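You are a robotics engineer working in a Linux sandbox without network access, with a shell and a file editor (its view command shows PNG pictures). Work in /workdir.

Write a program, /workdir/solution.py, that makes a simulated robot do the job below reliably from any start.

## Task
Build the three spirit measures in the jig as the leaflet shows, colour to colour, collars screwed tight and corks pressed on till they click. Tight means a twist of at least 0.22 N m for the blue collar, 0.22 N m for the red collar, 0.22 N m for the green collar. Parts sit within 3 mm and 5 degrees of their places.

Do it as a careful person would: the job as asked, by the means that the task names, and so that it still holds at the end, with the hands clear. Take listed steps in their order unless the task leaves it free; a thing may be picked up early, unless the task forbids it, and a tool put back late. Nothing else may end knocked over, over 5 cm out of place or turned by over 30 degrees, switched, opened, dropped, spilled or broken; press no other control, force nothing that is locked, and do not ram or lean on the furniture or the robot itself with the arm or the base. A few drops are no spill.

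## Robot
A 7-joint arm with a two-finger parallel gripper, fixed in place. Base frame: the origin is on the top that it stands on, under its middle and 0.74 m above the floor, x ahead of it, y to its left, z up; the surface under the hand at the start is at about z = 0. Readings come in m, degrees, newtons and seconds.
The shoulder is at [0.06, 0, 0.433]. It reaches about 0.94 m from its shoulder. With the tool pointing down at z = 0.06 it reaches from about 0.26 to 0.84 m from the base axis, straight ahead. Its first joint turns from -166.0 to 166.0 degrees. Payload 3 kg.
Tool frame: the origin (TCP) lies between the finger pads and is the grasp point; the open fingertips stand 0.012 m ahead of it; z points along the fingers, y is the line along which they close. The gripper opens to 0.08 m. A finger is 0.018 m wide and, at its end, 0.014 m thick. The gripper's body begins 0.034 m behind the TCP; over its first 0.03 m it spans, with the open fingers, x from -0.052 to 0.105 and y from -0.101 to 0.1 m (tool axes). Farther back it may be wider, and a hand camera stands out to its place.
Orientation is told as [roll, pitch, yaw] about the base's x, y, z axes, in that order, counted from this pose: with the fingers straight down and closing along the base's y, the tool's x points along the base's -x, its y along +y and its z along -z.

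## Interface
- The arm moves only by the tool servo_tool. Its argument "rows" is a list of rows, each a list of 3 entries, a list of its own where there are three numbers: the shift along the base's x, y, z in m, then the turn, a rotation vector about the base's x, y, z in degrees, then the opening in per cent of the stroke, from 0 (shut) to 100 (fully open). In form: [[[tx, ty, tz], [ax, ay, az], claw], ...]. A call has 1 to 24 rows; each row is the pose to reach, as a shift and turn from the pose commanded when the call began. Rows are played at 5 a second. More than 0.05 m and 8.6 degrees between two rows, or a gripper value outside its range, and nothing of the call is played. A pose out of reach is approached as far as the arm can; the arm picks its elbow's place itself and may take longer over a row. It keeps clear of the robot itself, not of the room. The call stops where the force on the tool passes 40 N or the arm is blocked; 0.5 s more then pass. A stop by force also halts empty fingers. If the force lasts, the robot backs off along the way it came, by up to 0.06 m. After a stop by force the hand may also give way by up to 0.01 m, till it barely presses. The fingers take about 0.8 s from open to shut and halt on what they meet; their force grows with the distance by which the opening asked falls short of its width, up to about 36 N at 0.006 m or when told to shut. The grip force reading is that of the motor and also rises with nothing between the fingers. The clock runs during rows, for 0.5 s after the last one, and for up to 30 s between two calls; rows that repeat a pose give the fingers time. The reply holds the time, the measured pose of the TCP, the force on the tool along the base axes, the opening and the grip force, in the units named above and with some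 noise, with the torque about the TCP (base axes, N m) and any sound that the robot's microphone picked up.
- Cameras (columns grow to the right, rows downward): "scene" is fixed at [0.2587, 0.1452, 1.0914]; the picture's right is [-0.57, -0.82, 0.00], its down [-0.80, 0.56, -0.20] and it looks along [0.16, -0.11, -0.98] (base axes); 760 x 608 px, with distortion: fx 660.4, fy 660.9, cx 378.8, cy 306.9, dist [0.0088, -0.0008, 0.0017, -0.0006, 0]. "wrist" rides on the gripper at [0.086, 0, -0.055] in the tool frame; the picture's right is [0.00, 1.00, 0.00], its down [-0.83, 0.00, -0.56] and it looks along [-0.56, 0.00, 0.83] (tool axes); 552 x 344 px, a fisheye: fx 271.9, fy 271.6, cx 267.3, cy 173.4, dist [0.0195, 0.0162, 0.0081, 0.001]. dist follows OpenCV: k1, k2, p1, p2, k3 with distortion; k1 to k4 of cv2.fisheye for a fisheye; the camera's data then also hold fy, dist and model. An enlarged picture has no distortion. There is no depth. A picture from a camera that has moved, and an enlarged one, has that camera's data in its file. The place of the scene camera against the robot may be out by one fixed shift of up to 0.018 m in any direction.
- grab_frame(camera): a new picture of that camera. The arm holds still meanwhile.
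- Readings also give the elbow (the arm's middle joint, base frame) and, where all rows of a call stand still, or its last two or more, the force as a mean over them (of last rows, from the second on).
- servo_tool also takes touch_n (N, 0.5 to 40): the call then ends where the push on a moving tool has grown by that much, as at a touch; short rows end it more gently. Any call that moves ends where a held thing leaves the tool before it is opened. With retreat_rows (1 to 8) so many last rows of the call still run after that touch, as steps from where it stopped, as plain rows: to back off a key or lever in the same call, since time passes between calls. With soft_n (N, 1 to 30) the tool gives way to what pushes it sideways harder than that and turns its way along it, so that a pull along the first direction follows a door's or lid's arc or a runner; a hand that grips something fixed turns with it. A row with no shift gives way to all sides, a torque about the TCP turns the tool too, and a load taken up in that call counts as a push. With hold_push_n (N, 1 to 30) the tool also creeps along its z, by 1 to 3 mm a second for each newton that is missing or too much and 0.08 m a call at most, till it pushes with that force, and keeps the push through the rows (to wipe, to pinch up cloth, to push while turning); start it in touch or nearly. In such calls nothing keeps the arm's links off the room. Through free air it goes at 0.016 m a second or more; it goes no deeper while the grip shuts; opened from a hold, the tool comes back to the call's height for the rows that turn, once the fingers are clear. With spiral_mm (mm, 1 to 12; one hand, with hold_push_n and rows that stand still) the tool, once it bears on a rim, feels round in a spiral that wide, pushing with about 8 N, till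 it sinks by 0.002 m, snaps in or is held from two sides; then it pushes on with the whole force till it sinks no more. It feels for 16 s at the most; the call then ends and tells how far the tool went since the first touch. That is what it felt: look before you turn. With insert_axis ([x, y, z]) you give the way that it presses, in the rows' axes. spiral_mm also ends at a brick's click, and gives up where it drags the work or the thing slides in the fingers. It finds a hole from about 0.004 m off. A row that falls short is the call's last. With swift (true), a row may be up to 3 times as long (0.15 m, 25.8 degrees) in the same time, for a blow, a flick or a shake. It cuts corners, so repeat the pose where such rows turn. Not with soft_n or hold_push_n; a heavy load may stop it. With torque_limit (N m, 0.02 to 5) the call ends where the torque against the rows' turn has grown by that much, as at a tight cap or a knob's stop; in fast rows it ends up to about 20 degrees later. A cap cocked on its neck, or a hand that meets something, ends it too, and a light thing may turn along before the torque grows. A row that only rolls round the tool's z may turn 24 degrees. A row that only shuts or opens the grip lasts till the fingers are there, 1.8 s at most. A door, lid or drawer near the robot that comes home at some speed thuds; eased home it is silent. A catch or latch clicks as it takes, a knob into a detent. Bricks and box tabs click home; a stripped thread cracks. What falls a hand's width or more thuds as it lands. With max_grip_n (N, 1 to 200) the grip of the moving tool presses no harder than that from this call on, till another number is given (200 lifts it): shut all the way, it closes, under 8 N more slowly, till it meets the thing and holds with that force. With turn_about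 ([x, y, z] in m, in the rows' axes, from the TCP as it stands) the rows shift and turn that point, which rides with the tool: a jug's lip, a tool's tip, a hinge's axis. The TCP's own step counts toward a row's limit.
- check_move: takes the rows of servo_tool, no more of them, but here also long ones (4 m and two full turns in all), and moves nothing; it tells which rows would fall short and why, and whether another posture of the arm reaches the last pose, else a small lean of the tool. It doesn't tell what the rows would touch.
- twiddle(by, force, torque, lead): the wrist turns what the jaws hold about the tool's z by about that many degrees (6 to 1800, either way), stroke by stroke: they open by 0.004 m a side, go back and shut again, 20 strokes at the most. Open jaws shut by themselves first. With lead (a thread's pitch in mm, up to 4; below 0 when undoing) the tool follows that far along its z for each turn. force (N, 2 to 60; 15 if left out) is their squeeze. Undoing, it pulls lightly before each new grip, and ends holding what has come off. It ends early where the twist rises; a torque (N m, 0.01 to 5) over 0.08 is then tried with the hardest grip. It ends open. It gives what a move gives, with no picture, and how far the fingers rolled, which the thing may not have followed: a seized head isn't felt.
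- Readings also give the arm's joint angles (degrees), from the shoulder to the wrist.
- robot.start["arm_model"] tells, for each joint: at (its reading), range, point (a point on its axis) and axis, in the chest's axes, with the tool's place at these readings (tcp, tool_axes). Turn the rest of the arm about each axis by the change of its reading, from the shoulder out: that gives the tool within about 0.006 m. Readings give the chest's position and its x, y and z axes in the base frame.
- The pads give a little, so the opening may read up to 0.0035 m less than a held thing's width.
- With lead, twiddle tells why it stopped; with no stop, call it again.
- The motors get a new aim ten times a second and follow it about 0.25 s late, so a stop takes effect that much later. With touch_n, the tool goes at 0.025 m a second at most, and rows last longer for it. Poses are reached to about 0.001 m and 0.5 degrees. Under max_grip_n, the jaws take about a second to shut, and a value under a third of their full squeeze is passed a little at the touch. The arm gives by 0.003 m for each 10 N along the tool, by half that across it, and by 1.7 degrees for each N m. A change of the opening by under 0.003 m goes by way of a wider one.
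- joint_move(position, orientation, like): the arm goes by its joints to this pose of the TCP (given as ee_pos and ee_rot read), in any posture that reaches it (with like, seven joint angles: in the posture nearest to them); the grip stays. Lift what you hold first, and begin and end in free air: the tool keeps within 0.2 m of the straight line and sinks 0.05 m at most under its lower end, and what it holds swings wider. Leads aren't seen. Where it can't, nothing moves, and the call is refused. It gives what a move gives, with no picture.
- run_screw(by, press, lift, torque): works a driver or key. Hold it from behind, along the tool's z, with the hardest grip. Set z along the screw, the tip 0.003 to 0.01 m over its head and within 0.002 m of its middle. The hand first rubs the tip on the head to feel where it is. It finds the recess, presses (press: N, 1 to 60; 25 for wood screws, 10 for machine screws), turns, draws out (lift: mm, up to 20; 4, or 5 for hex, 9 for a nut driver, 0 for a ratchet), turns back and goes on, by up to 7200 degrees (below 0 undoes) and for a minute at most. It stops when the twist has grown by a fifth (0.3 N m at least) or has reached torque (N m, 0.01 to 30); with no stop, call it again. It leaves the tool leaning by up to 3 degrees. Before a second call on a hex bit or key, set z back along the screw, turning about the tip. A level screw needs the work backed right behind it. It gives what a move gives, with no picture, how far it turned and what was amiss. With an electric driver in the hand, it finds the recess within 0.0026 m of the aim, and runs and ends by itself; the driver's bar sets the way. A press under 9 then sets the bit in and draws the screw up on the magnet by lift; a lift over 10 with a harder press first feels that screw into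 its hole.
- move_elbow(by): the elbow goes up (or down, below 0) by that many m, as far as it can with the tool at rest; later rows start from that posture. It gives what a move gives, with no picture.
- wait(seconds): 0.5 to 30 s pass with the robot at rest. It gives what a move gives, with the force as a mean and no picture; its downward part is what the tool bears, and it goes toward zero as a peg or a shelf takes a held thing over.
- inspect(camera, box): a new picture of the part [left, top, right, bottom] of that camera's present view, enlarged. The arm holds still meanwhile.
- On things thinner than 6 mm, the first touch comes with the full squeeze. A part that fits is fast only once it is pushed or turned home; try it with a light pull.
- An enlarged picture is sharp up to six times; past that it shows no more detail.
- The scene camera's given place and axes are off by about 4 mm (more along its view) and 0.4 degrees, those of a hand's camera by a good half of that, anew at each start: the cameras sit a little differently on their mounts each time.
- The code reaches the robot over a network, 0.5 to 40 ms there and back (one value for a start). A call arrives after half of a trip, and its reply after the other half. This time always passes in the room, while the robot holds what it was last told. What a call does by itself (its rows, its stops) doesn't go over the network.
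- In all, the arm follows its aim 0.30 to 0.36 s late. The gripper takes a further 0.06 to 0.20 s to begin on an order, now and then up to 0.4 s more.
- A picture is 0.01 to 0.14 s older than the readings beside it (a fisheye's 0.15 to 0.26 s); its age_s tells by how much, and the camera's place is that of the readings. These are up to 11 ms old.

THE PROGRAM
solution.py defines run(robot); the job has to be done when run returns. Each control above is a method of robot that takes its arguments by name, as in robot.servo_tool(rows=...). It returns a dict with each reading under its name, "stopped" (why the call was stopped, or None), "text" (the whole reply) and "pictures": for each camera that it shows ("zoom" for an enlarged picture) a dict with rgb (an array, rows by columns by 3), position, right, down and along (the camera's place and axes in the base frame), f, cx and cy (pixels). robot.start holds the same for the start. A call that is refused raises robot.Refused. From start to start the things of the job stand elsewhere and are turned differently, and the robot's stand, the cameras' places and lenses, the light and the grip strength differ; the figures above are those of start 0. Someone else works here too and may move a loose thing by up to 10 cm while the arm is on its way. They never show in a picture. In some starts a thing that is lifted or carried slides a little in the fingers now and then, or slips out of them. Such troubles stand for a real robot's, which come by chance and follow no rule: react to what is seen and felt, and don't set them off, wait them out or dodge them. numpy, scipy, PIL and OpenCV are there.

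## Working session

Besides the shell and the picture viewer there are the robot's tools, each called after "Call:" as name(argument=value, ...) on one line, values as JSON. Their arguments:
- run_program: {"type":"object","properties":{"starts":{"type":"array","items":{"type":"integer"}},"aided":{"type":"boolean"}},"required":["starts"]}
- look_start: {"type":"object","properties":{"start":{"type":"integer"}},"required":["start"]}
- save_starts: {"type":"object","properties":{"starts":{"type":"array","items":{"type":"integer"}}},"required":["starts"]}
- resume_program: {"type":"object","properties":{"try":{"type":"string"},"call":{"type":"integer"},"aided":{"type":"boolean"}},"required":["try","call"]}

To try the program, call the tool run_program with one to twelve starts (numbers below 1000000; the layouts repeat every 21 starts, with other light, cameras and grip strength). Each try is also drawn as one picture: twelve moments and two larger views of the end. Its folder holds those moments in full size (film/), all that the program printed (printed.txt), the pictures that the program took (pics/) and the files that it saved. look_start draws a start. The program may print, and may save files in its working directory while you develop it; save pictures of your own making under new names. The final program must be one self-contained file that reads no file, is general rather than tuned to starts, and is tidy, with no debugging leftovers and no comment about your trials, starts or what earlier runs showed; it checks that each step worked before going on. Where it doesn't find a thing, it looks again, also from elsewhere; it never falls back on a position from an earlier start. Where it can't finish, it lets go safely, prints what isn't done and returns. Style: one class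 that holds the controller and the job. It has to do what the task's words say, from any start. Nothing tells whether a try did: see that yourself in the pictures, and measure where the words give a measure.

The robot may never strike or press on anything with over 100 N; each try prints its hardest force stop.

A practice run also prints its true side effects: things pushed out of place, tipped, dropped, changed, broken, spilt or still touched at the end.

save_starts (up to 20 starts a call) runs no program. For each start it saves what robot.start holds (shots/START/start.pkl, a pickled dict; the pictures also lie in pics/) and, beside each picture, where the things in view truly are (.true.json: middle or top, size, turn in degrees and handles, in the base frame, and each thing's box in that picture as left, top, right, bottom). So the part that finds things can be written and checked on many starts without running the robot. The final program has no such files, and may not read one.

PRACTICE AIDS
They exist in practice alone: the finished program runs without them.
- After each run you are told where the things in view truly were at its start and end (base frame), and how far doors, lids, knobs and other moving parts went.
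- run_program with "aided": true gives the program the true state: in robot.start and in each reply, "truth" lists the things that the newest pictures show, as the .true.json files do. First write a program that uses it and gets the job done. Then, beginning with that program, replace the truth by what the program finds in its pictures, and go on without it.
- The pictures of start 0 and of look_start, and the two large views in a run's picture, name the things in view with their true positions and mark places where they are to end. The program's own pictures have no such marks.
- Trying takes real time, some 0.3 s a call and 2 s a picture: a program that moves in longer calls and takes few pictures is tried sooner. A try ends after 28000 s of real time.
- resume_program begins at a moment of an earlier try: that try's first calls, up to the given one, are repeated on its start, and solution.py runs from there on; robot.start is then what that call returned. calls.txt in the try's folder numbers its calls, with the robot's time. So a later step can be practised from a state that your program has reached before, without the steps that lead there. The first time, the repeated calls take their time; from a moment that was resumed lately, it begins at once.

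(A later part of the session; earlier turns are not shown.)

```bash
cd /workdir/dev; cat src/40_parts.py src/50_motion.py
```

```text
# ---------------------------------------------------------------- the parts

COLOURS = tuple(SOCKET_Y)
LEAFLET_STEPS = [("body", COLOURS), ("seal", COLOURS), ("plunger", COLOURS), ("tube", COLOURS),
                 ("spacer", ("red",)), ("collar", COLOURS), ("cork", COLOURS)]

# In millimetres. grip: the height at which the pads take the part; width: between the pads there;
# centre: the middle of its bulk; seat: its height on the body; lying: how far its axis leans when it has toppled;
# entry: how far over its seat a part with a wide bore begins to fit; proud: how far over its seat it may stop at first;
# paint: rings (radius, height) on it that have one of its tints; badge: rings in the colour of its measure.
KINDS = {
    "body": Record(grip=118, width=7.6, centre=45, seat=0, lying=(84, 96, 108), entry=15, proud=0,
                   paint=[(17, 58.1), (20, 53)], tints=COLOURS, badge=[(17, 58.1), (20, 53)]),
    "seal": Record(grip=3.6, width=39.2, centre=3.6, seat=59, lying=(90,), entry=16, proud=0,
                   paint=[(17.3, 7.3), (19.6, 3.6)], tints=("orange",), badge=None),
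    "plunger": Record(grip=21, width=15, centre=13, seat=74.2, lying=(100,), entry=None, proud=0,
                      paint=[(6, 25.9), (7.5, 15)], tints=("pale",), badge=None),
    "tube": Record(grip=40, width=36, centre=22, seat=67, lying=(90,), entry=8, proud=0,
                   paint=[(16.5, 44)], tints=("pale",), badge=None),
    "spacer": Record(grip=18, width=36, centre=11, seat=104.8, lying=(90,), entry=7, proud=0,
                     paint=[(14.5, 21), (18, 13)], tints=("pale",), badge=None),
    "collar": Record(grip=6, width=43.8, centre=7, seat=111, lying=(90,), entry=None, proud=5,
                     paint=[(12, 14), (12, 0)], tints=COLOURS, badge=[(12, 14), (12, 0)]),
    "cork": Record(grip=19, width=19.8, centre=15, seat=125.5, lying=(98,), entry=None, proud=7,
                   paint=[(6.8, 30), (9.8, 20)], tints=("tan",), badge=[(11.2, 8), (12.4, 8), (12.5, 4)]),
}
SAME_BOTH_WAYS = ("seal", "tube")
SPACER_RISE = 15 * MM
ASKEW = 0.3

# Log ratios against the table (red over green, blue over yellow): washed out by glare, and at their richest.
TINTS = {"pale": [(-0.03, 0.08), (-0.12, 0.27)], "tan": [(0.1, -0.2), (0.18, -0.35)],
         "orange": [(0.4, -0.42), (0.6, -1.0)], "red": [(0.35, -0.07), (1.3, -0.6)],
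         "green": [(-0.22, 0.09), (-0.85, -0.08)], "blue": [(-0.16, 0.45), (-0.65, 1.15)]}
# The directions in which a tint tells for each colour; neither the table nor a cork's tan leans along any of them.
HUES = {"blue": (0.2, 0.7), "red": (0.89, 0.46), "green": (-0.89, -0.46)}


def make_part(kind, colour, p, R, **more):
    shape = TALL_BODY if (kind, colour) == ("body", "red") else SHAPES[kind]
    part = placed(shape, p, R, kind=kind, colour=colour if KINDS[kind].badge else None, sure=True, studied=False)
    return changed(part, **more)


def name_of(part):
    return part.kind, part.colour


def centre_of(part):
    return part.p + part.R[:, Z] * KINDS[part.kind].centre * MM


def turned(part, R):
    """The part with other axes and the same centre."""
    return changed(part, R=R, p=centre_of(part) - R[:, Z] * KINDS[part.kind].centre * MM)


def held(part, p, R):
    """The part in the frame of a tool at that pose."""
    return changed(part, p=(part.p - p) @ R, R=R.T @ part.R, tries=0)


def squeezed(load):
    """A load as the closing fingers leave it: midway between them and, unless far askew, square to them."""
    axis = load.R[:, Z]
    if abs(axis[Y]) < ASKEW:
        load = turned(load, aligning(axis, unit(axis * [1, 0, 1])) @ load.R)
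    return changed(load, p=load.p - centre_of(load) * [0, 1, 0])


def uprightings(load):
    """Tilts and heights at which to let go of a load over the table, best first.

    It should have little to fall and be nearly upright or, as a step on the way there, on its side.
    """
    hand = hand_skin(FULL_OPENING)
    margins = np.where(hand[:, Z] > -25 * MM, 1.5 * MM, 5 * MM)
    poses = []
    for tilt in range(-45, 101, 3):
        R = tool_axes(0, tilt)
        resting = -(skin_of(load) @ R[Z]).min()
        height = max(resting - MM, (margins - hand @ R[Z]).max(), 0.08 + TOOL_LENGTH * R[Z, Z])
        slant = lean(R @ load.R)
        cost = min((slant / 25) ** 2, 8 + ((slant + 5 - KINDS[load.kind].lying[0]) / 6) ** 2)
        poses.append(Record(tilt=tilt, height=height, cost=cost + ((height - resting) / 0.008) ** 2))
    return by_cost(poses)


def sits_on(fit, seat, proud=0.0):
    """Whether a part is on its seat, or no more than proud above it."""
    swing = turn_between(seat.R, fit.R)
    square = fit.kind != "body" or abs((swing[Z] + 90) % 180 - 90) < 5
    level = np.degrees(np.arccos(min(fit.R[:, Z] @ seat.R[:, Z], 1))) < 4
    centred = level_distance(fit.p, seat.p) < 2.5 * MM
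    return square and level and centred and -3 * MM < (fit.p - seat.p)[Z] < proud + 2.2 * MM


def rest_poses(kind, spot, fallen):
    """The ways in which a part can rest on a level surface, with its centre over the spot."""
    part = placed(BODY_WITHOUT_BAR if kind == "body" else SHAPES[kind], spot, UPRIGHT, kind=kind)
    axes = [UPRIGHT]
    if fallen:
        yaws = range(0, 180 if kind in SAME_BOTH_WAYS else 360, 10 if kind == "body" else 15)
        axes += [spin(Z, yaw) @ spin(Y, tilt) for yaw in yaws for tilt in KINDS[kind].lying]
        axes += [spin(Y, 180)] * (kind not in ("body", *SAME_BOTH_WAYS))
    for R in axes:
        pose = turned(part, R)
        yield changed(pose, p=pose.p + UP * (spot[Z] - skin_of(pose)[:, Z].min()))


def tints_on(view, part, rings, others):
    """The tints, against the table, of the visible points of some rings on the part."""
    on_part = np.vstack([circle(radius * MM, z * MM, 1.5 * MM) for radius, z in rings]) @ part.R.T + part.p
    on_table = np.vstack([circle(radius, 0, 4 * MM) for radius in (0.035, 0.07)]) + centre_of(part) * [1, 1, 0]
    on_part, on_table = (points[in_sight(view, points, [part, *others])] for points in (on_part, on_table))
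    if min(len(on_part), len(on_table)) < 3:
        return np.zeros((1, 2))
    on_part, on_table = (np.log(sample(view.rgb, project(view, points)) + 8) for points in (on_part, on_table))
    red, green, blue = (on_part - np.median(on_table, axis=0)).T
    return np.column_stack([red - green, blue - (red + green) / 2])


def paint_misfit(view, part, others):
    """How far the part's tint in the view is from all those that its kind can have."""
    tint = np.median(tints_on(view, part, KINDS[part.kind].paint, others), axis=0)
    faint, rich = np.array([TINTS[name] for name in KINDS[part.kind].tints]).transpose(1, 0, 2)
    share = np.clip(((tint - faint) * (rich - faint)).sum(1) / ((rich - faint) ** 2).sum(1), 0, 1)
    return np.linalg.norm(tint - faint - share[:, None] * (rich - faint), axis=1).min()


def colour_of(sightings, others):
    """The colour of the measure that a part belongs to, from its poses in some views; None if it goes with any."""
    badge = KINDS[sightings[0].kind].badge
    if badge is None:
        return None
    tints = np.vstack([tints_on(sighting.view, sighting, badge, others) for sighting in sightings])
    return max(COLOURS, key=lambda colour: np.percentile(tints @ HUES[colour], 85))


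def with_bar_found(views, body, others):
    rolls = [changed(body, R=body.R @ spin(Z, roll)) for roll in range(0, 180, 4)]
    return max((best_shift(views, roll, ORIGIN[None], 3 * MM, others) for roll in rolls), key=lambda roll: roll.match)


def recognise(views, spot, radius, others, kinds=KINDS, fallen=False):
    """The resting part that explains best what the views show near a spot."""
    best = Record(score=-np.inf)
    for kind in kinds:
        tall = kind == "body"
        for guess in rest_poses(kind, spot, fallen):
            sightings = []
            for view in views:
                found = slide_over_table(view, guess, radius + 0.015 * tall, 3 * MM, () if fallen else others)
                if found.match > best.score - 0.3:
                    found.match -= 1.5 * max(paint_misfit(view, found, others) - 0.06, 0)
                sightings.append(changed(found, view=view))
            sightings = sorted(sightings, key=lambda sighting: -sighting.match)[:2]
            discord = np.clip(np.linalg.norm(sightings[0].p - sightings[-1].p) / 0.04 - 0.25, 0, 0.15)
            score = np.mean([sighting.match for sighting in sightings]) - discord + 0.08 * tall
            if score > best.score:
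                best = changed(sightings[0], score=score, sightings=sightings)
    part = make_part(best.kind, colour_of(best.sightings, others), best.p, best.R, score=best.score)
    return with_bar_found([best.view], part, others) if best.kind == "body" else part


def search_pose(views, part, spread, reach, others=(), floor=-np.inf):
    """The part at the best supported pose over the floor, with its axis within spread and its centre within reach."""
    coarse = [without(shrunk(view, part.p, MM), others) for view in views]
    shifts = np.stack(np.meshgrid(*[steps_within(far, 2.2 * MM) for far in reach]), -1).reshape(-1, 3)
    axes = directions(5 if part.kind == "body" else min(13, spread / 3))
    guesses = []
    for axis in axes[axes @ part.R[:, Z] >= np.cos(np.radians(spread))]:
        guess = turned(part, aligning(part.R[:, Z], axis) @ part.R)
        least = [-np.inf, -np.inf, floor - skin_of(guess)[:, Z].min()]
        guesses.append(best_shift(coarse, guess, np.maximum(shifts, least), 4 * MM))
    guesses = sorted(guesses, key=lambda guess: -guess.match)[:8]
    if part.kind == "body":
        guesses = [with_bar_found(coarse, guess, others) for guess in guesses[:3]]
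    pixels = 3 * MM / pixel_size(views[0], part.p)
    best = best_supported([fit_pose(views, guess, [2 * MM] * 3 + [6] * 3, max(pixels, 6), others=others)
                           for guess in [part, *guesses]])
    flipped = best.kind in SAME_BOTH_WAYS and best.R[:, Z] @ part.R[:, Z] < 0
    return turned(best, best.R @ spin(Y, 180)) if flipped else best


def busy_spots(views, floor, fixtures):
    """Points of a grid on the table round which the views show edges of many directions."""
    free = np.all([gap_to(floor, fixture) > 8 * MM for fixture in fixtures], axis=0)
    total, count = 0, 0
    for view in views:
        seen = (in_sight(view, floor, fixtures) & free).astype(np.float32)
        grain = sample(view.grain, project(view, floor)) * seen[..., None]
        straight = np.linalg.norm(cv2.GaussianBlur(grain, (0, 0), 3.5), axis=-1)
        total = total + seen * (cv2.GaussianBlur(np.linalg.norm(grain, axis=-1), (0, 0), 3.5) - straight)
        count = count + seen
    busy = cv2.GaussianBlur(total / np.maximum(count, 1), (0, 0), 2)
    return floor[(busy == maximum_filter(busy, 9)) & (busy > 0.12)] * [1, 1, 0]


def views_of(spot, views, others):
    """Up to three views that show the surface round a spot, nearest first."""
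    ring = spot + circle(0.025, 0.02, 0.02)
    return sorted((view for view in views if in_sight(view, ring, others).mean() > 0.75),
                  key=lambda view: np.linalg.norm(view.eye - spot))[:3]


# ---------------------------------------------------------------- the controller and the job

class MeasureBuilder:
    """Drives the arm, keeps a model of the table and works through the leaflet.

    A part is loose, the load (kept in the tool frame), on the stack of its measure, or the stray:
    let go, dropped or missed, and not seen again yet. A step that goes wrong raises RuntimeError.
    """

    def __init__(self, robot):
        self.robot = robot
        self.random = np.random.default_rng(1)
        self.stand = placed(ROBOT_STAND, ORIGIN, UPRIGHT)
        self.fixtures = [self.stand]
        self.jig = self.load = self.stray = None
        self.loose = []
        self.stacks = {colour: [] for colour in COLOURS}
        self.clicked = False
        self.mount = np.zeros(6)
        self.note(robot.start)
        self.opening = min(self.width, FULL_OPENING)
        lens = make_view(robot.grab_frame(camera="wrist")["pictures"]["wrist"])
        self.lens = changed(lens, eye=(lens.eye - self.p) @ self.R, axes=self.R.T @ lens.axes)

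    # ------------------------------------------------------------ moving

    def note(self, reply):
        self.reply = reply
        self.p = np.array(reply["ee_pos"], float)
        self.R = Rotation.from_euler("xyz", reply["ee_rot"], degrees=True).as_matrix() @ FINGERS_DOWN
        self.joints = np.array(reply["joint angles"], float)
        self.width = reply["gripper_width"]
        self.clicked |= any(sound in str(reply.get("heard")) for sound in ("snap", "click"))
        if self.load and (self.width < self.load.least_width or "left the tool" in str(reply.get("stopped"))):
            self.stray, self.load = self.carried(), None
            raise RuntimeError(f"the {self.stray.kind} is not in the fingers")

    def carried(self):
        """The load in the base frame."""
        return changed(self.load, p=self.p + self.R @ self.load.p, R=self.R @ self.load.R)

    def row(self, shift=ORIGIN, swing=ORIGIN):
        return [shift.tolist(), swing.tolist(), float(100 * self.opening / FULL_OPENING)]

    def servo(self, p, R=None, step=0.03, **options):
        """Moves the tool along a straight line; tells whether the robot ended the move early."""
        shift, swing = p - self.p, ORIGIN if R is None else turn_between(self.R, R)
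        count = min(23, int(max(np.linalg.norm(shift) / step, np.linalg.norm(swing) / 8)) + 1)
        rows = [self.row(shift * share, swing * share) for share in np.arange(1, count + 1) / count]
        self.note(self.robot.servo_tool(rows=rows + rows[-1:], **options))
        return bool(self.reply["stopped"])

    def move(self, p, R=None, **options):
        """A straight move that has to arrive."""
        if self.servo(p, R, **options):
            raise RuntimeError(f"a move was stopped: {self.reply['stopped']}")
        if np.linalg.norm(p - self.p) > 6 * MM:
            raise RuntimeError("a move fell short")

    def settle(self, p, R, tolerance):
        """Creeps up on a pose, since the joints stick a little."""
        for _ in range(15):
            error, twist = p - self.p, turn_between(self.R, R)
            if np.hypot(error[X], error[Y]) < tolerance and abs(error[Z]) < 2 * tolerance and max(abs(twist)) < 0.6:
                return
            self.move(self.p + error / 2, turn(twist / 2) @ self.R)

    def set_opening(self, opening, grip=FULL_GRIP):
        self.opening = min(opening, FULL_OPENING)
        self.note(self.robot.servo_tool(rows=[self.row()] * 2, max_grip_n=grip))

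    def let_go(self):
        """Opens the fingers a little, easing the grip first so that it doesn't flick the part."""
        self.set_opening(0, LIGHT_GRIP)
        self.stray, self.load = self.carried(), None
        self.set_opening(self.width + 12 * MM, LIGHT_GRIP)

    # ------------------------------------------------------------ planning

    def built(self):
        return [part for stack in self.stacks.values() for part in stack]

    def parts(self):
        return self.loose + self.built()

    def clearance(self, q, width, ignore=(), with_load=True):
        """For each row of joint angles, how far the arm, the hand and its load stay from everything else."""
        p, R, links = arm_pose(q)
        boxes, hand = hand_boxes(width), hand_skin(round(width, 3))
        load = skin_of(self.load) if with_load and self.load is not None else np.empty((0, 3))
        points = np.vstack([hand, load]) @ R.transpose(0, 2, 1) + p[:, None]
        at_tip = np.r_[hand[:, Z] > -25 * MM, np.ones(len(load))]
        gap = np.minimum((points[..., Z] + 15 * MM * at_tip).min(axis=1), (links[..., Z] - LINK_RADII).min(axis=1))
        for fixture in self.fixtures:
            near = gap_to(p, fixture) < 0.25
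            gap = np.minimum(gap, (gap_to(links, fixture) - LINK_RADII).min(axis=1))
            gap[near] = np.minimum(gap[near], gap_to(points[near], fixture).min(axis=1))
        others = [skin_of(part) for part in self.parts() if not any(part is skipped for skipped in ignore)]
        if others:
            others = cKDTree(np.vstack(others))
            gap = np.minimum(gap, (others.query(links)[0] - LINK_RADII).min(axis=1))
            if len(load):
                gap = np.minimum(gap, others.query(points[:, len(hand):])[0].min(axis=1) - 3 * MM)
            for i, near in enumerate(others.query_ball_point(p - 0.05 * R[:, :, Z], 0.17)):
                gap[i] = gap_to_boxes((others.data[near] - p[i]) @ R[i], boxes).min(initial=gap[i])
        return gap

    def cruising_height(self, p):
        """How high the TCP has to be to pass over loose parts that someone may have shifted."""
        hang = 15 * MM if self.load is None else np.linalg.norm(skin_of(self.load), axis=1).max()
        heights = [skin_of(part)[:, Z].max() - 0.8 * np.maximum(level_distance(p, part.p) - 0.15, 0)
                   for part in self.loose]
        return np.max([np.zeros(len(p)), *heights], axis=0) + hang + 15 * MM

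    def rank(self, options, ignore=(), wanted=20 * MM):
        """The options whose path of poses the hand can follow at their opening without a touch, best first."""
        feasible = []
        for option in options:
            q = np.stack([postures(p, R) for p, R in option.path])
            cost = strain(q).max(axis=0) + np.nan_to_num(joint_distance(q[0], self.joints)) / 150
            if np.isfinite(cost.min()):
                q = q[:, cost.argmin()]
                gap = self.clearance(q, option.opening, ignore, with_load=False).min()
                if gap > MM:
                    cost = option.cost + cost.min() + 6 * max(1 - gap / wanted, 0) ** 2 + (4 * MM / gap) ** 2
                    feasible.append(changed(option, joints=q[0], gap=gap, cost=cost))
        return by_cost(feasible)

    def waypoints(self, start, goal):
        """Postures to pass through: above both ends of a journey, and scattered between them."""
        ladders = [[start], [goal]]
        for ladder in ladders:
            for rise in (0.04, 0.05, 0.06, 0.08):
                ladder.append(lifted(ladder[-1], rise))
        first, last = ladders[0][-1], ladders[1][-1]
        scattered = first + self.random.uniform(0, 1, (300, 1)) * (last - first) + self.random.normal(0, 20, (300, 7))
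        scattered = scattered[np.isfinite(strain(scattered))]
        steepest = np.argsort(arm_pose(scattered)[1][:, Z, Z])[:25]
        return np.vstack([ladders[0][1:], ladders[1][1:], scattered[steepest]])

    def passable(self, goal, roomy):
        """A test of postures on the way to a goal; if roomy, it asks twice the gap and height over loose parts."""
        q = np.array([self.joints, goal])
        ends, end_gaps, margin = arm_pose(q)[0], self.clearance(q, self.width), 0.05 if roomy else 0.025

        def clear(q):
            p = arm_pose(q)[0]
            needed = np.minimum(0.6 * end_gaps, end_gaps - MM) + 3 * margin * np.linalg.norm(p[:, None] - ends, axis=-1)
            climb = ends[:, Z] - 0.02 + 0.7 * level_distance(p[:, None], ends)
            high = p[:, Z] >= np.minimum(climb.min(axis=1), self.cruising_height(p)) * roomy
            return high & (self.clearance(q, self.width) >= np.minimum(needed.min(axis=1), margin))

        return clear

    def table_spots(self):
        spots = table_grid(np.arange(-0.16, 0.25, 0.04), np.arange(-0.44, 0.45, 0.04)).reshape(-1, 3)
        return spots @ self.jig.R.T + self.jig.p

    def room_at(self, spots):
        """How far spots on the table are from the parts and from all that stands or hangs over it."""
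        gaps = [gap_to(spots + height * UP, fixture) for fixture in self.fixtures for height in (0, 0.08)]
        gaps += [level_distance(spots, centre_of(part)) - part.shape.radius for part in self.parts()]
        return np.min(gaps, axis=0)

    def lane(self, end):
        """A short track on the table, with one bend, that keeps to where it is bare."""
        bends = np.vstack([self.table_spots(), (self.p + end) / 2])
        legs = [np.linspace(self.p, bends, 12, axis=1, endpoint=False), np.linspace(bends, end, 12, axis=1)]
        lanes = np.concatenate(legs, axis=1) * [1, 1, 0]
        risk = 1 + 4 * np.clip(1 - self.room_at(lanes[:, 1:]) / 0.05, 0, 2)
        return lanes[(risk * level_distance(lanes[:, 1:], lanes[:, :-1])).sum(axis=1).argmin()]

    def carrying_route(self, goal):
        """Postures that take the load along a lane, low and level, so that it lands softly should it slip; or None."""
        end, clear = arm_pose(goal[None])[0][0], self.passable(goal, roomy=False)
        lane = self.lane(end)
        run = np.r_[0, np.cumsum(level_distance(lane[1:], lane[:-1]) + 1e-6)]
        steps = np.linspace(0, run[-1], int(max(run[-1] / 0.04, joint_distance(self.joints, goal) / 10)) + 3)
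        track = np.column_stack([np.interp(steps, run, lane[:, i]) for i in (X, Y, Z)])
        ramps = [p[Z] - 0.8 * np.maximum(level_distance(track, p) - 0.05, 0) for p in (self.p, end)]
        track[:, Z] = np.max([*ramps, self.cruising_height(track)], axis=0)
        chain = np.linspace(self.joints, goal, len(track))
        for _ in range(8):
            chain = gliding(chain, track)
            blocked = ~np.all([clear(q) for q in np.linspace(chain[:-1], chain[1:], 3, endpoint=False)], axis=0)
            if not blocked.any():
                return chain if cramp(chain[1:]).max() <= 1 else None
            track[:, Z] += 0.025 * np.minimum(np.convolve(blocked, [0.5, 1, 1, 0.5])[1:-1], 1)
        return None

    def route(self, goal, roomy):
        """The shortest chain of postures to the goal that keeps clear of everything, or None."""
        nodes, clear = np.vstack([self.joints, goal, self.waypoints(self.joints, goal)]), self.passable(goal, roomy)
        nodes = np.vstack([nodes[:2], nodes[2:][clear(nodes[2:])]])
        lengths = joint_distance(nodes[:, None], nodes[None]) + 10
        checked = set()
        for _ in range(80):
            distances, before = shortest_path(lengths, directed=False, indices=1, return_predecessors=True)
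            if not np.isfinite(distances[0]):
                break
            chain = [0]
            while chain[-1] != 1:
                chain.append(before[chain[-1]])
            for a, b in zip(chain, chain[1:]):
                if (a, b) not in checked:
                    if not clear(np.linspace(nodes[a], nodes[b], int(lengths[a, b] / 2.5))).all():
                        lengths[a, b] = lengths[b, a] = np.inf
                        break
                    checked.add((a, b))
            else:
                return nodes[chain]
        return None

    def hop(self, start, end):
        """Goes by the joints from one posture to the next, in two halves if the robot refuses; tells if it arrived."""
        (p,), (R,), links = arm_pose(end[None])
        angles = Rotation.from_matrix(R @ FINGERS_DOWN).as_euler("xyz", degrees=True)
        try:
            self.note(self.robot.joint_move(position=p.tolist(), orientation=angles.tolist(), like=end.tolist()))
        except self.robot.Refused:
            middle = (start + end) / 2
            return joint_distance(start, end) > 10 and self.hop(start, middle) and self.hop(middle, end)
        if self.reply["stopped"]:
            raise RuntimeError(f"a move was stopped: {self.reply['stopped']}")
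        return np.linalg.norm(arm_pose(self.joints[None])[2] - links, axis=-1).max() < 0.1

    def follow(self, chain):
        """Goes through the postures in hops short enough to stay on the lines between them; shorter with a load."""
        stride = 12 if self.load else 60
        legs = [np.linspace(a, b, int(joint_distance(a, b) / stride) + 2) for a, b in zip(chain, chain[1:])]
        return all(self.hop(start, end) for leg in legs for start, end in zip(leg, leg[1:]))

    def go_to_best(self, ranked):
        """Travels to the start of the first option that can be reached, and returns that option or None."""
        for option in ranked[:3] if self.load else ():
            chain = self.carrying_route(option.joints)
            if chain is not None and self.follow(chain):
                return option
        for attempt, option in enumerate((ranked[:5] * 4)[:10]):
            chain = self.route(option.joints, roomy=attempt < 2)
            if chain is not None and self.follow(chain):
                return option
        return None
```

```bash
cd /workdir/dev; cat src/60_looking.py; cat exp8.py; cat hooks.py; cat build.py
```

```text
    # ------------------------------------------------------------ looking

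    def zoom(self, target, span):
        """An enlarged wrist picture, taken at rest, that shows about span to each side of the target."""
        self.note(self.robot.wait(seconds=0.7))
        target = (target - self.p) @ self.R
        half = self.lens.focal[X] * np.arctan(span / np.linalg.norm(target - self.lens.eye))
        half = np.clip(half, 30, self.lens.size[Y] / 2)
        middle = np.clip(project(self.lens, target), half, self.lens.size - half)
        box = [int(edge) for edge in (*(middle - half), *(middle + half))]
        view = make_view(self.robot.inspect(camera="wrist", box=box)["pictures"]["zoom"], (self.p, self.R, self.width))
        return remounted(changed(view, eye=self.p + self.R @ self.lens.eye, axes=self.R @ self.lens.axes), self.mount)

    def look_at(self, target, distance, span, slants=(0, 15, 30), bearings=range(0, 360, 30)):
        """A picture of the target from a distance, in a list that stays empty if the camera can't get there."""
        options = []
        for slant in slants:
            for bearing in bearings:
                R = tool_axes(bearing, CAMERA_PITCH - slant)
                eye = target + distance * spin(Z, bearing) @ spin(Y, -slant) @ UP
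                hidden = behind(self.stand, target + circle(0.05, 0.01, 0.04), eye).mean()
                cost = abs(slant - slants[0]) / 20 + 4 * hidden
                options.append(Record(path=[(eye - R @ self.lens.eye, R)], opening=self.width, cost=cost))
        ranked = [option for option in self.rank(options, wanted=0.06) if option.gap > 0.015]
        return [self.zoom(target, span)] if self.go_to_best(ranked) else []

    def look_round(self, target, distance, span, slants):
        """Pictures of the target from three sides, other ones each time; from farther off if there is no room."""
        views, first = [], self.random.uniform(0, 120)
        for further in (0, 0.08, 0.16):
            for side in (0, 120, 240) if len(views) < 2 else ():
                views += self.look_at(target, distance + further, span, slants, first + side + np.arange(0, 90, 20))
        return views

    def on_table(self, x, y, z=0.0):
        return self.jig.p + self.jig.R @ [x, y, z]

    def jig_bearings(self, *turns):
        return heading(self.jig.R[:, X]) + np.array(turns)

    def find_jig(self):
        """Finds the jig in the scene picture, or else from elsewhere, and confirms it from above."""
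        self.servo(np.r_[self.p[:Z], 0.45])
        for attempt in range(6):
            scene = make_view(self.robot.grab_frame(camera="scene")["pictures"]["scene"])
            guess = match_jig(scene)
            if guess.match < 0.55:
                wrist = make_view(self.robot.grab_frame(camera="wrist")["pictures"]["wrist"])
                guess = max(guess, match_jig(wrist), key=lambda jig: jig.match)
            if guess.match > 0.55:
                self.fixtures = [self.stand, placed(WALLS, guess.p, guess.R), placed(UNSEEN_PARTS, guess.p, guess.R)]
                aim = guess.p
            else:
                self.fixtures = [self.stand]
                aim = spin(Z, 25 * (-1) ** attempt) @ (scene.eye - scene.axes[:, Z] * scene.eye[Z] / scene.axes[Z, Z])
                aim = 0.42 * unit(aim)
            for view in self.look_at(aim, 0.5, 0.25):
                jig = match_jig(view)
                if jig.match > 0.5:
                    self.jig = fit_pose([view], jig, [5 * MM, 5 * MM, 0, 0, 0, 3], 8, 3 * MM, [self.stand])
                    self.fixtures = [self.stand, placed(WALLS, jig.p, jig.R), placed(UNSEEN_PARTS, jig.p, jig.R)]
                    return view
        raise RuntimeError("the jig was not found")

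    def find_leaflet(self):
        for turns in ((0, -25, 25), (-50, 50), (-90, 90)):
            for view in self.look_at(self.on_table(0.33, 0, 0.1), 0.5, 0.3, (30, 15), self.jig_bearings(*turns)):
                guesses = [placed(LEAFLET, self.on_table(0.26, 0), spin(Z, yaw) @ spin(Y, -LEAFLET_SLOPE))
                           for yaw in self.jig_bearings(*np.arange(-10, 10.1, 1.25))]
                matches = [slide_over_table(view, guess, 0.11, 15 * MM) for guess in guesses]
                leaflet = max(matches, key=lambda found: found.match)
                if leaflet.match > 0.5:
                    return leaflet
        raise RuntimeError("the leaflet was not found")

    def survey(self, slants=(0, 15, 30)):
        """Pictures of the whole table from above."""
        views = []
        for x, y in SURVEY_AIMS:
            outward = self.on_table(x, y) - SHOULDER * [1, 1, 0]
            aim = self.on_table(x, y) + unit(outward) * max(0.24 - np.linalg.norm(outward), 0)
            views += self.look_at(aim, 0.46, 0.24, slants)
        return views

    def calibrate(self, far_view):
        """Measures the jig's place and the camera's mount together, from all sides."""
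        views = [far_view]
        for side, y in ((0, 0.04), (90, -0.04), (180, -0.04), (270, 0.04)):
            bearings = self.jig_bearings(side, side - 25, side + 25)
            views += (self.look_at(self.on_table(0, y), 0.2, 0.125, (25, 10), bearings)
                      or self.look_at(self.on_table(0, y), 0.33, 0.17, (15, 0, 30), bearings))
        others = [self.stand] + [part for part in self.loose if level_distance(part.p, self.jig.p) < 0.25]
        fit = fit_pose(views, self.jig, [6 * MM, 6 * MM, 0, 0, 0, 2, *MOUNT_DOUBT], 30, 2.5 * MM, others)
        if len(views) < 4 or fit.support < 0.5:
            raise RuntimeError("the jig could not be measured")
        self.fixtures[0] = self.jig = fit
        self.mount = fit.mount

    def take_stock(self):
        """Finds the jig, the leaflet and the parts."""
        self.loose, self.mount = [], np.zeros(6)
        far_view = self.find_jig()
        leaflet = self.find_leaflet()
        views = self.survey()
        self.fixtures = [self.jig, self.stand, placed(WALLS, self.jig.p, self.jig.R), leaflet]
        self.count_standing(views)
        self.calibrate(far_view)
        self.count_standing([remounted(view, self.mount) for view in views])
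        if self.missing_kinds():
            self.count_standing(self.survey((30, 15)))
        return True

    # ------------------------------------------------------------ keeping track of the parts

    def missing_kinds(self):
        known = [part.kind for part in self.parts() if part.sure]
        return [kind for kind, colours in LEAFLET_STEPS if known.count(kind) < len(colours)]

    def neighbours(self, part):
        """What may hide the part from a camera close by."""
        return [self.jig, self.stand] + [other for other in self.parts() if other is not part and other.sure
                                         and level_distance(other.p, part.p) < 0.17]

    def forget(self, part):
        self.loose = [other for other in self.loose if other is not part]

    def is_new(self, part):
        """Whether one of the part's kind is missing and no loose part is known to be where it is."""
        return part.kind in self.missing_kinds() and all(
            np.linalg.norm(centre_of(part) - centre_of(other)) > 0.02 for other in self.loose if other.sure)

    def adopt(self, part):
        """Adds a part to the model, in place of the nearest of its kind that is in doubt."""
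        doubtful = [other for other in self.loose if other.kind == part.kind and not other.sure]
        self.forget(min(doubtful, key=lambda other: level_distance(other.p, part.p), default=None))
        self.loose.append(part)

    def confirm_loose(self, views):
        """Corrects the places of the loose parts by the views; those that they fail to show stay on as doubtful."""
        scenery = self.fixtures + self.built()
        shifts = table_grid(*[steps_within(10 * MM, 1.2 * MM)] * 2).reshape(-1, 3)
        for part in self.loose:
            showing = views_of(part.p, views, scenery)
            if showing:
                part.sure = max(best_shift([view], part, shifts, 3 * MM, scenery).match for view in showing) > 0.35
                if part.sure and not part.studied:
                    part.p = best_shift(showing, part, shifts, 3 * MM, scenery).p

    def candidates(self, views, fallen):
        """What the views may show of the missing parts, likeliest first."""
        self.confirm_loose(views)
        kinds, scenery = self.missing_kinds(), self.fixtures + self.built()
        views = [without(view, [self.jig, *(part for part in self.parts() if part.sure)]) for view in views]
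        floor = table_grid(np.arange(-0.35, 0.46, 4 * MM), np.arange(-0.62, 0.62, 4 * MM), 0.012)
        spots = [*busy_spots(views, floor @ self.jig.R.T + self.jig.p, self.fixtures)]
        spots += [self.on_table(*spot) for spot in SPOTS_ON_JIG if fallen]
        found = []
        for spot in spots if kinds else ():
            showing = views_of(spot, views, self.fixtures)
            if showing:
                found.append(recognise(showing, spot, 0.026, scenery, kinds, fallen))
        return sorted(found, key=lambda part: -part.score)

    def count_standing(self, views):
        for part in self.candidates(views, fallen=False):
            if part.score > 0.45 and min(gap_to(part.p, fixture) for fixture in self.fixtures) > 5 * MM:
                if self.is_new(part):
                    self.adopt(part)

    def count_fallen(self, views, least_score=0.2):
        """Adds the missing parts that a close look confirms, however they lie."""
        for guess in self.candidates(views, fallen=True)[:4]:
            if guess.score > least_score and self.is_new(guess):
                part = self.study(guess)
                if part.support > CONVINCING and self.is_new(part):
                    self.adopt(part)

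    def study(self, guess):
        """A part at the pose that close pictures from several sides show."""
        others = self.neighbours(guess)
        self.loose.append(guess)
        try:
            views = self.look_round(centre_of(guess), 0.2, 0.04 + guess.shape.height / 2, (35, 20, 50))
        finally:
            self.forget(guess)
        if len(views) < 2:
            return changed(guess, support=0)
        part = search_pose(views, guess, 25 if guess.kind == "body" else 180, [11 * MM] * 3, others, floor=0)
        colour = colour_of([changed(part, view=view) for view in views], others)
        return make_part(part.kind, colour, part.p, part.R, support=part.support, studied=True)



def EXPERIMENT(b):
    b.persist('stock',b.take_stock)
    g=np.random.default_rng(_S.seed); done=set(); low=MeasureBuilder.lower
    def lower(s,way):
        k=s.load.kind; key=(k,s.load.bound_for)
        if key not in done and k in('seal','tube','spacer','cork','collar'):
            done.add(key); (above,R)=way.path[0]; kind=KINDS[k]
            if k=='cork':
                s.servo(way.seated+9*MM*UP,R,touch_n=3); return True
            if k=='collar': return low(s,way)
            off=spin(Z,g.uniform(0,360))[:,X]*g.uniform(1.5,3)*MM; h=max((kind.entry+g.uniform(2,10))*MM,way.fall)
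            _log('  OFFSET',off.round(4),h); s.servo(way.seated+h*UP+off,R,touch_n=3); _drop(s)
        return low(s,way)
    MeasureBuilder.lower=lower
    def check(colour):
        stack=b.stacks[colour]; p=stack[-1].p+15*MM*UP
        way=b.go_to_best(b.rank(b.poses_over(p,0.056),stack)); above,R=way.path[0]; b.set_opening(0.056); b.move(p,R); b.settle(p,R,0.8*MM); b.set_opening(0); out=[]
        y0=heading(b.R[:,X])
        for i in range(14):
            b.note(b.robot.servo_tool(rows=[b.row(swing=np.array([0,0,-1.0]))]*4)); tz=b.reply['torque'][2]; out.append((round((heading(b.R[:,X])-y0+180)%360-180,1),tz))
            if abs(tz)>0.27: break
        _bi.print('torque check',colour,[(float(a),t) for a,t in out]); b.set_opening(0.056); b.move(above)
    for kind,colours in LEAFLET_STEPS:
        for colour in colours:
            if colour=='red' or (colour=='green' and kind in('body','seal','tube')):
                if not b.add_part(kind,colour): _bi.print('FAILED',kind,colour); return
                if kind=='collar': check(colour)
    b.persist('letting go',b.clear_hand)


# ======================= DEV HOOKS =======================
np.set_printoptions(suppress=True)
import pickle as _pk, time as _time, builtins as _bi, traceback as _tb, sys as _sys, os as _os
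_LOG=open('log.txt','w'); _S=Record(n=0,k=0,t=0,t0=_time.time(),fits=[],cands=[],truth=[],turned=0,b=None,q=None)
def _log(*a): _bi.print(f'[{_S.n} {_S.t:.0f}]',*a,file=_LOG,flush=True)
def print(*a):
    _log(*a)
    if not INJECT or 'one' in a[0][:8] or 'built' in a[0]: _bi.print(*[str(x)[:200] for x in a])
class _Spy:
    def __init__(s,r): s.r=r; s.start=r.start; s.Refused=r.Refused
    def __getattr__(s,n):
        f=getattr(s.r,n)
        def g(**k):
            try: rep=f(**k)
            except s.r.Refused as e: _log('REFUSED',n,e,_S.q,np.round(k.get('like',0))); raise
            _S.n+=1; _S.t=rep.get('t',_S.t); _S.q=rep.get('joint angles')
            if n=='joint_move' and abs(np.array(rep['joint angles'])-k['like']).max()>12: _log('like',np.round(k['like']),rep['joint angles'])
            if rep.get('stopped') or rep.get('heard'): _log(n,'STOP',str(rep.get('stopped')).replace('the force on the tool changed by as much as was asked','touch')[:70].split(';')[0],rep.get('heard'),rep.get('ee_pos'),rep.get('contact_force'),rep.get('gripper_width'))
            if rep.get('truth'): _S.truth=rep['truth'] if isinstance(rep['truth'],list) else rep['truth'].get('things',[])
            if n=='twiddle':
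                _S.turned+=k['by']
                if 'rose' in rep['text']: _log('  twiddle',[l for l in rep['text'].split('\n') if 'rose' in l][0][:200],rep.get('ee_pos'))
            if 'short' in rep.get('text',''): _log(n,'SHORT',[l for l in rep['text'].split('\n') if 'short' in l],rep.get('joint angles'))
            return rep
        return g
_mv=make_view
def make_view(picture,hand=None):
    v=_mv(picture,hand); v.call=_S.n; return v
_fp=fit_pose
def _keep(views,thing,f,others,who,spacing):
    _S.k+=1; kind=getattr(thing,'kind','jig'); m=getattr(f,'mount',np.zeros(6))
    _log(f'    fit{_S.k:03d}',who,kind,'p',np.round(f.p*1e3,1),'d',np.round((f.p-thing.p)*1e3,1),'rot',np.round(turn_between(thing.R,f.R),1),'sup %.2f'%f.support,*( ['mount',np.round(m*[1e3,1e3,1e3,1,1,1],2)] if m.any() else []))
    ims=[]
    for v in views:
        _,uv,_n=edges_in_view(remounted(v,m),f,max(spacing,1.5*MM),others); im=v.rgb.astype(np.uint8).copy()
        for u in uv: cv2.circle(im,tuple(np.round(u).astype(int)),0,(255,255,0),-1)
        ims.append(im[:552,:552])
    try: cv2.imwrite(f'fit{_S.k:03d}.jpg',np.hstack(ims)[:,:,::-1],[cv2.IMWRITE_JPEG_QUALITY,92])
    except Exception: pass
    _S.fits.append(dict(k=_S.k,who=who,views=[_slim(v) for v in views],init=_st(thing),fit=_st(f),others=[_st(o) for o in others if hasattr(o,'kind')],truth=_S.truth))
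def fit_pose(views,thing,doubt,reach=10,spacing=1.2*MM,others=()):
    f=_fp(views,thing,doubt,reach,spacing,others); who=_sys._getframe(1).f_code.co_name
    if who=='fit_on_seat' and _sys._getframe(2).f_code.co_name=='glance_at': who='glance_at'
    if who not in('search_pose','<listcomp>'): _keep(views,thing,f,others,who,spacing)
    return f
_rec=recognise
def recognise(views,spot,radius,others,*a):
    r=_rec(views,spot,radius,others,*a)
    if _sys._getframe(1).f_code.co_name=='sight_part': _log('    recognise',r.kind,r.colour,'%.2f'%r.score,np.round((r.p-spot)*1e3,1))
    return r
_slim=lambda v:{**{k:x for k,x in vars(v).items() if k not in('rgb','smooth','grain')},'jpg':cv2.imencode('.jpg',v.rgb.astype(np.uint8),[cv2.IMWRITE_JPEG_QUALITY,93])[1].tobytes()}
_st=lambda t:{k:x for k,x in vars(t).items() if k in('kind','colour','p','R','support','mount','score','sure','studied')}
_desc=lambda p:f"{p.kind} {p.colour or ''} {np.round(centre_of(p)*1e3).astype(int).tolist()} lean {lean(p.R):.0f}"
_sp=search_pose
def search_pose(views,part,spread,reach,others=(),**k):
    t=_time.process_time(); f=_sp(views,part,spread,reach,others,**k); who=_sys._getframe(1).f_code.co_name
    _keep(views,part,f,others,who,1.5*MM); _log('    search_pose',who,len(views),_desc(f),'sup %.2f'%f.support,'%.0fs'%(_time.process_time()-t)); _truth(f); return f
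def _truth(f):
    for T in _S.truth:
        if np.linalg.norm(np.array(T['centre'])-centre_of(f))<0.04: _log('      truth',T['name'],T['centre'],'yaw',T.get('yaw'),'tilt',T.get('tilt'))
_ca=MeasureBuilder.candidates
def _c(s,views,fallen):
    t=_time.process_time(); before=_state(s); r=_ca(s,views,fallen); _S.cands.append(dict(views=[_slim(v) for v in views],fallen=fallen,state=before,truth=_S.truth))
    _log('    candidates',len(views),s.missing_kinds(),len(r),[_desc(p)+' %.2f'%p.score for p in r[:4 if fallen else 0]],'lowest',[round(float(p.score),2) for p in r[16:22]],'unsure',[_desc(p) for p in s.loose if not p.sure],'%.0fs'%(_time.process_time()-t)); return r
MeasureBuilder.candidates=_c
_ts=MeasureBuilder.take_stock
def _t(s):
    r=_ts(s); _S.seed=int(abs(s.loose[0].p[0])*1e3); _log('loose',len(s.loose),[(p.kind,p.colour,np.round(p.p[:2]*1e3).astype(int).tolist(),round(float(p.score),2)) for p in s.loose]); return r
MeasureBuilder.take_stock=_t
_lg=MeasureBuilder.let_go
def _l(s):
    _log('  let go',_desc(s.carried()),'force',s.reply['contact_force'],'w',s.width); _lg(s)
MeasureBuilder.let_go=_l
_tw=MeasureBuilder.tighten
def _w(s,c):
    n=_S.turned; r=_tw(s,c); _log('  turned',_S.turned-n); return r
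MeasureBuilder.tighten=_w
_gb=MeasureBuilder.go_to_best
def _g(s,ranked):
    w=_gb(s,ranked); who=_sys._getframe(1).f_code.co_name
    if w is None: _log('    no way',who,len(ranked))
    elif who!='look_at': _log('    way',who,len(ranked),'cost %.1f gap %.0f'%(w.cost,w.gap*1e3),'tilt %.0f'%lean(-w.path[0][1]),'fall %.0f'%(getattr(w,'fall',0)*1e3),np.round(w.joints).astype(int))
    return w
MeasureBuilder.go_to_best=_g
_bo=MeasureBuilder.back_off
def _b(s):
    for cam in('wrist',): cv2.imwrite(f'setback{_S.n}_{cam}.jpg',s.robot.grab_frame(camera=cam)['pictures'][cam]['rgb'][:,:,::-1])
    _log('    at',np.round(s.p,3),s.width); _bo(s)
MeasureBuilder.back_off=_b
def _state(s):
    def enc(t):
        d={k:x for k,x in vars(t).items() if k not in('shape','view','second')}; d['shape']=next(n for n,x in {**globals(),**SHAPES}.items() if x is t.shape); return d
    return dict(fixtures=[enc(f) for f in s.fixtures],loose=[enc(f) for f in s.loose],stacks={c:[enc(f) for f in v] for c,v in s.stacks.items()},load=s.load and enc(s.load),stray=s.stray and enc(s.stray),mount=s.mount,lens=(s.lens.eye,s.lens.axes),opening=s.opening)
def _restore(s,D):
    dec=lambda d:Record(**{**d,'shape':{**globals(),**SHAPES}[d['shape']]})
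    s.fixtures=[dec(f) for f in D['fixtures']]; s.jig=s.fixtures[0]; s.stand=s.fixtures[1]; s.loose=[dec(f) for f in D['loose']]; s.stacks={c:[dec(f) for f in v] for c,v in D['stacks'].items()}
    s.load=D.get('load') and dec(D['load']); s.stray=D.get('stray') and dec(D['stray'])
    s.mount=D['mount'][:6]; [(vars(p).setdefault('sure',True),vars(p).setdefault('studied',False)) for p in s.parts()]; s.lens=changed(s.lens,eye=D['lens'][0],axes=D['lens'][1]); s.opening=D['opening']
_ap=MeasureBuilder.add_part; _STATES={}
def _a(s,kind,colour):
    if RESUME and _S.skip:
        if (kind,colour)!=(RESUME[1][0],RESUME[1][1].split(':')[0]): return True
        _S.skip=False
    _STATES[kind,colour]=(_S.n,_state(s)); _log('=====',colour,kind,'call',_S.n)
    _S.tries=0; _S.drop=None
    if INJECT.get('seed') and not _S.nodrop:
        g=np.random.default_rng([INJECT['seed'],_S.seed,list(KINDS).index(kind),COLOURS.index(colour)])
        if g.uniform()<INJECT.get(kind,INJECT['p']): _S.drop=g.uniform(*INJECT.get('u',(-0.1,1.25)))
    _S.nodrop=False; t=_S.t; u=_S.drop; r=_ap(s,kind,colour)
    if u is not None or _S.tries>1 or not r: _log('RESULT',colour,kind,'drop',u and round(u,2),'ok' if r else 'FAILED','attempts',_S.tries,'%.0fs'%(_S.t-t))
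    _dump()
    if (kind,colour)==INJECT.get('last'): raise SystemError('end of experiment')
    return r
_ad=MeasureBuilder.advance
def _adv(s,kind,colour):
    _S.tries+=1; _STATES[kind,f'{colour}:{_S.tries}']=(_S.n,_state(s)); _log('  -- attempt',_S.tries,'call',_S.n); return _ad(s,kind,colour)
MeasureBuilder.advance=_adv
def _drop(s):
    _S.drop=None; _log('  DROP',_desc(s.carried())); s.robot.servo_tool(rows=[[[0,0,0],[0,0,0],min(100,(s.width+0.007)/0.0008)]]*4); s.set_opening(0)
    _log('  did not drop',s.width)
_fo=MeasureBuilder.follow
def _f(s,chain):
    if s.load is not None and _S.drop is not None and _S.drop<1.12:
        L=np.r_[0,np.cumsum(joint_distance(chain[1:],chain[:-1]))]; x=np.clip(_S.drop,0,1)*L[-1]
        q=np.array([np.interp(x,L,chain[:,j]) for j in range(7)])
        if x>0: _fo(s,np.vstack([chain[L<x],q]))
        _drop(s); return False
    return _fo(s,chain)
MeasureBuilder.follow=_f
_cr=MeasureBuilder.carrying_route
def _crr(s,goal):
    t=_time.process_time(); c=_cr(s,goal)
    _log('    carry','NONE' if c is None else 'n %d zmax %.2f'%(len(c),arm_pose(c)[0][:,2].max()),'%.1fs'%(_time.process_time()-t)); return c
MeasureBuilder.carrying_route=_crr
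_nt=MeasureBuilder.note
def _n(s,reply):
    try: _nt(s,reply)
    except RuntimeError: _log('    SLIP at',np.round(s.p,3),'in',_sys._getframe(1).f_code.co_name,_sys._getframe(2).f_code.co_name,_sys._getframe(3).f_code.co_name); raise
MeasureBuilder.note=_n
_lo=MeasureBuilder.lower
def _lw(s,way):
    if _S.drop is not None:
        (a,R),(b,_)=way.path[0],way.path[-1]; s.move(a+(b-a)*(_S.drop-1.12)/0.13*0.5,R); _drop(s)
    return _lo(s,way)
MeasureBuilder.lower=_lw
def _dump(): _pk.dump(dict(fits=_S.fits,states=_STATES,cands=_S.cands),open('dev.pkl','wb'))
MeasureBuilder.add_part=_a
RESUME=None; INJECT={}; _S.drop=None; _S.seed=0
#RESUME#
_S.skip=True; _S.nodrop=bool(RESUME) and ':' in RESUME[1][1]
if RESUME:
    _S.n=RESUME[0]; MeasureBuilder.take_stock=lambda s:_restore(s,_pk.loads(RESUME[2]))
def run(robot):
    try:
        b=MeasureBuilder(_Spy(robot))
        (EXPERIMENT(b) if 'EXPERIMENT' in globals() else b.run())
    except Exception as e:
        _log(_tb.format_exc()); _bi.print('EXC',_S.n,repr(e),_tb.extract_tb(e.__traceback__)[-1][1:3])
    finally:
        _dump(); _bi.print('real %.0f s cpu %.0f'%(_time.time()-_S.t0,_time.process_time()))
import sys,glob,pickle
src=''.join(open(f).read() for f in sorted(glob.glob('/workdir/dev/src/*.py')))
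a=sys.argv[1:]; inj=[x for x in a if '=' in x]; a=[x for x in a if '=' not in x]
if a[:1]!=['clean']:
    h=open('/workdir/dev/hooks.py').read(); r=''
    if len(a)>=3:
        n,st=pickle.load(open(f'/workdir/runs/{a[0]}/dev.pkl','rb'))['states'][a[1],a[2]]
        r=f'RESUME=({n},({a[1]!r},{a[2]!r}),{pickle.dumps(st)!r})'; print('resume',a[0],'call',n)
    if inj: r+='\nINJECT=dict('+','.join(inj)+')'
    src+=h.replace('#RESUME#',r)
    if len(a) in(1,4): src+=open(a[-1]).read()
open('/workdir/solution.py','w').write(src); compile(src,'s','exec')
```

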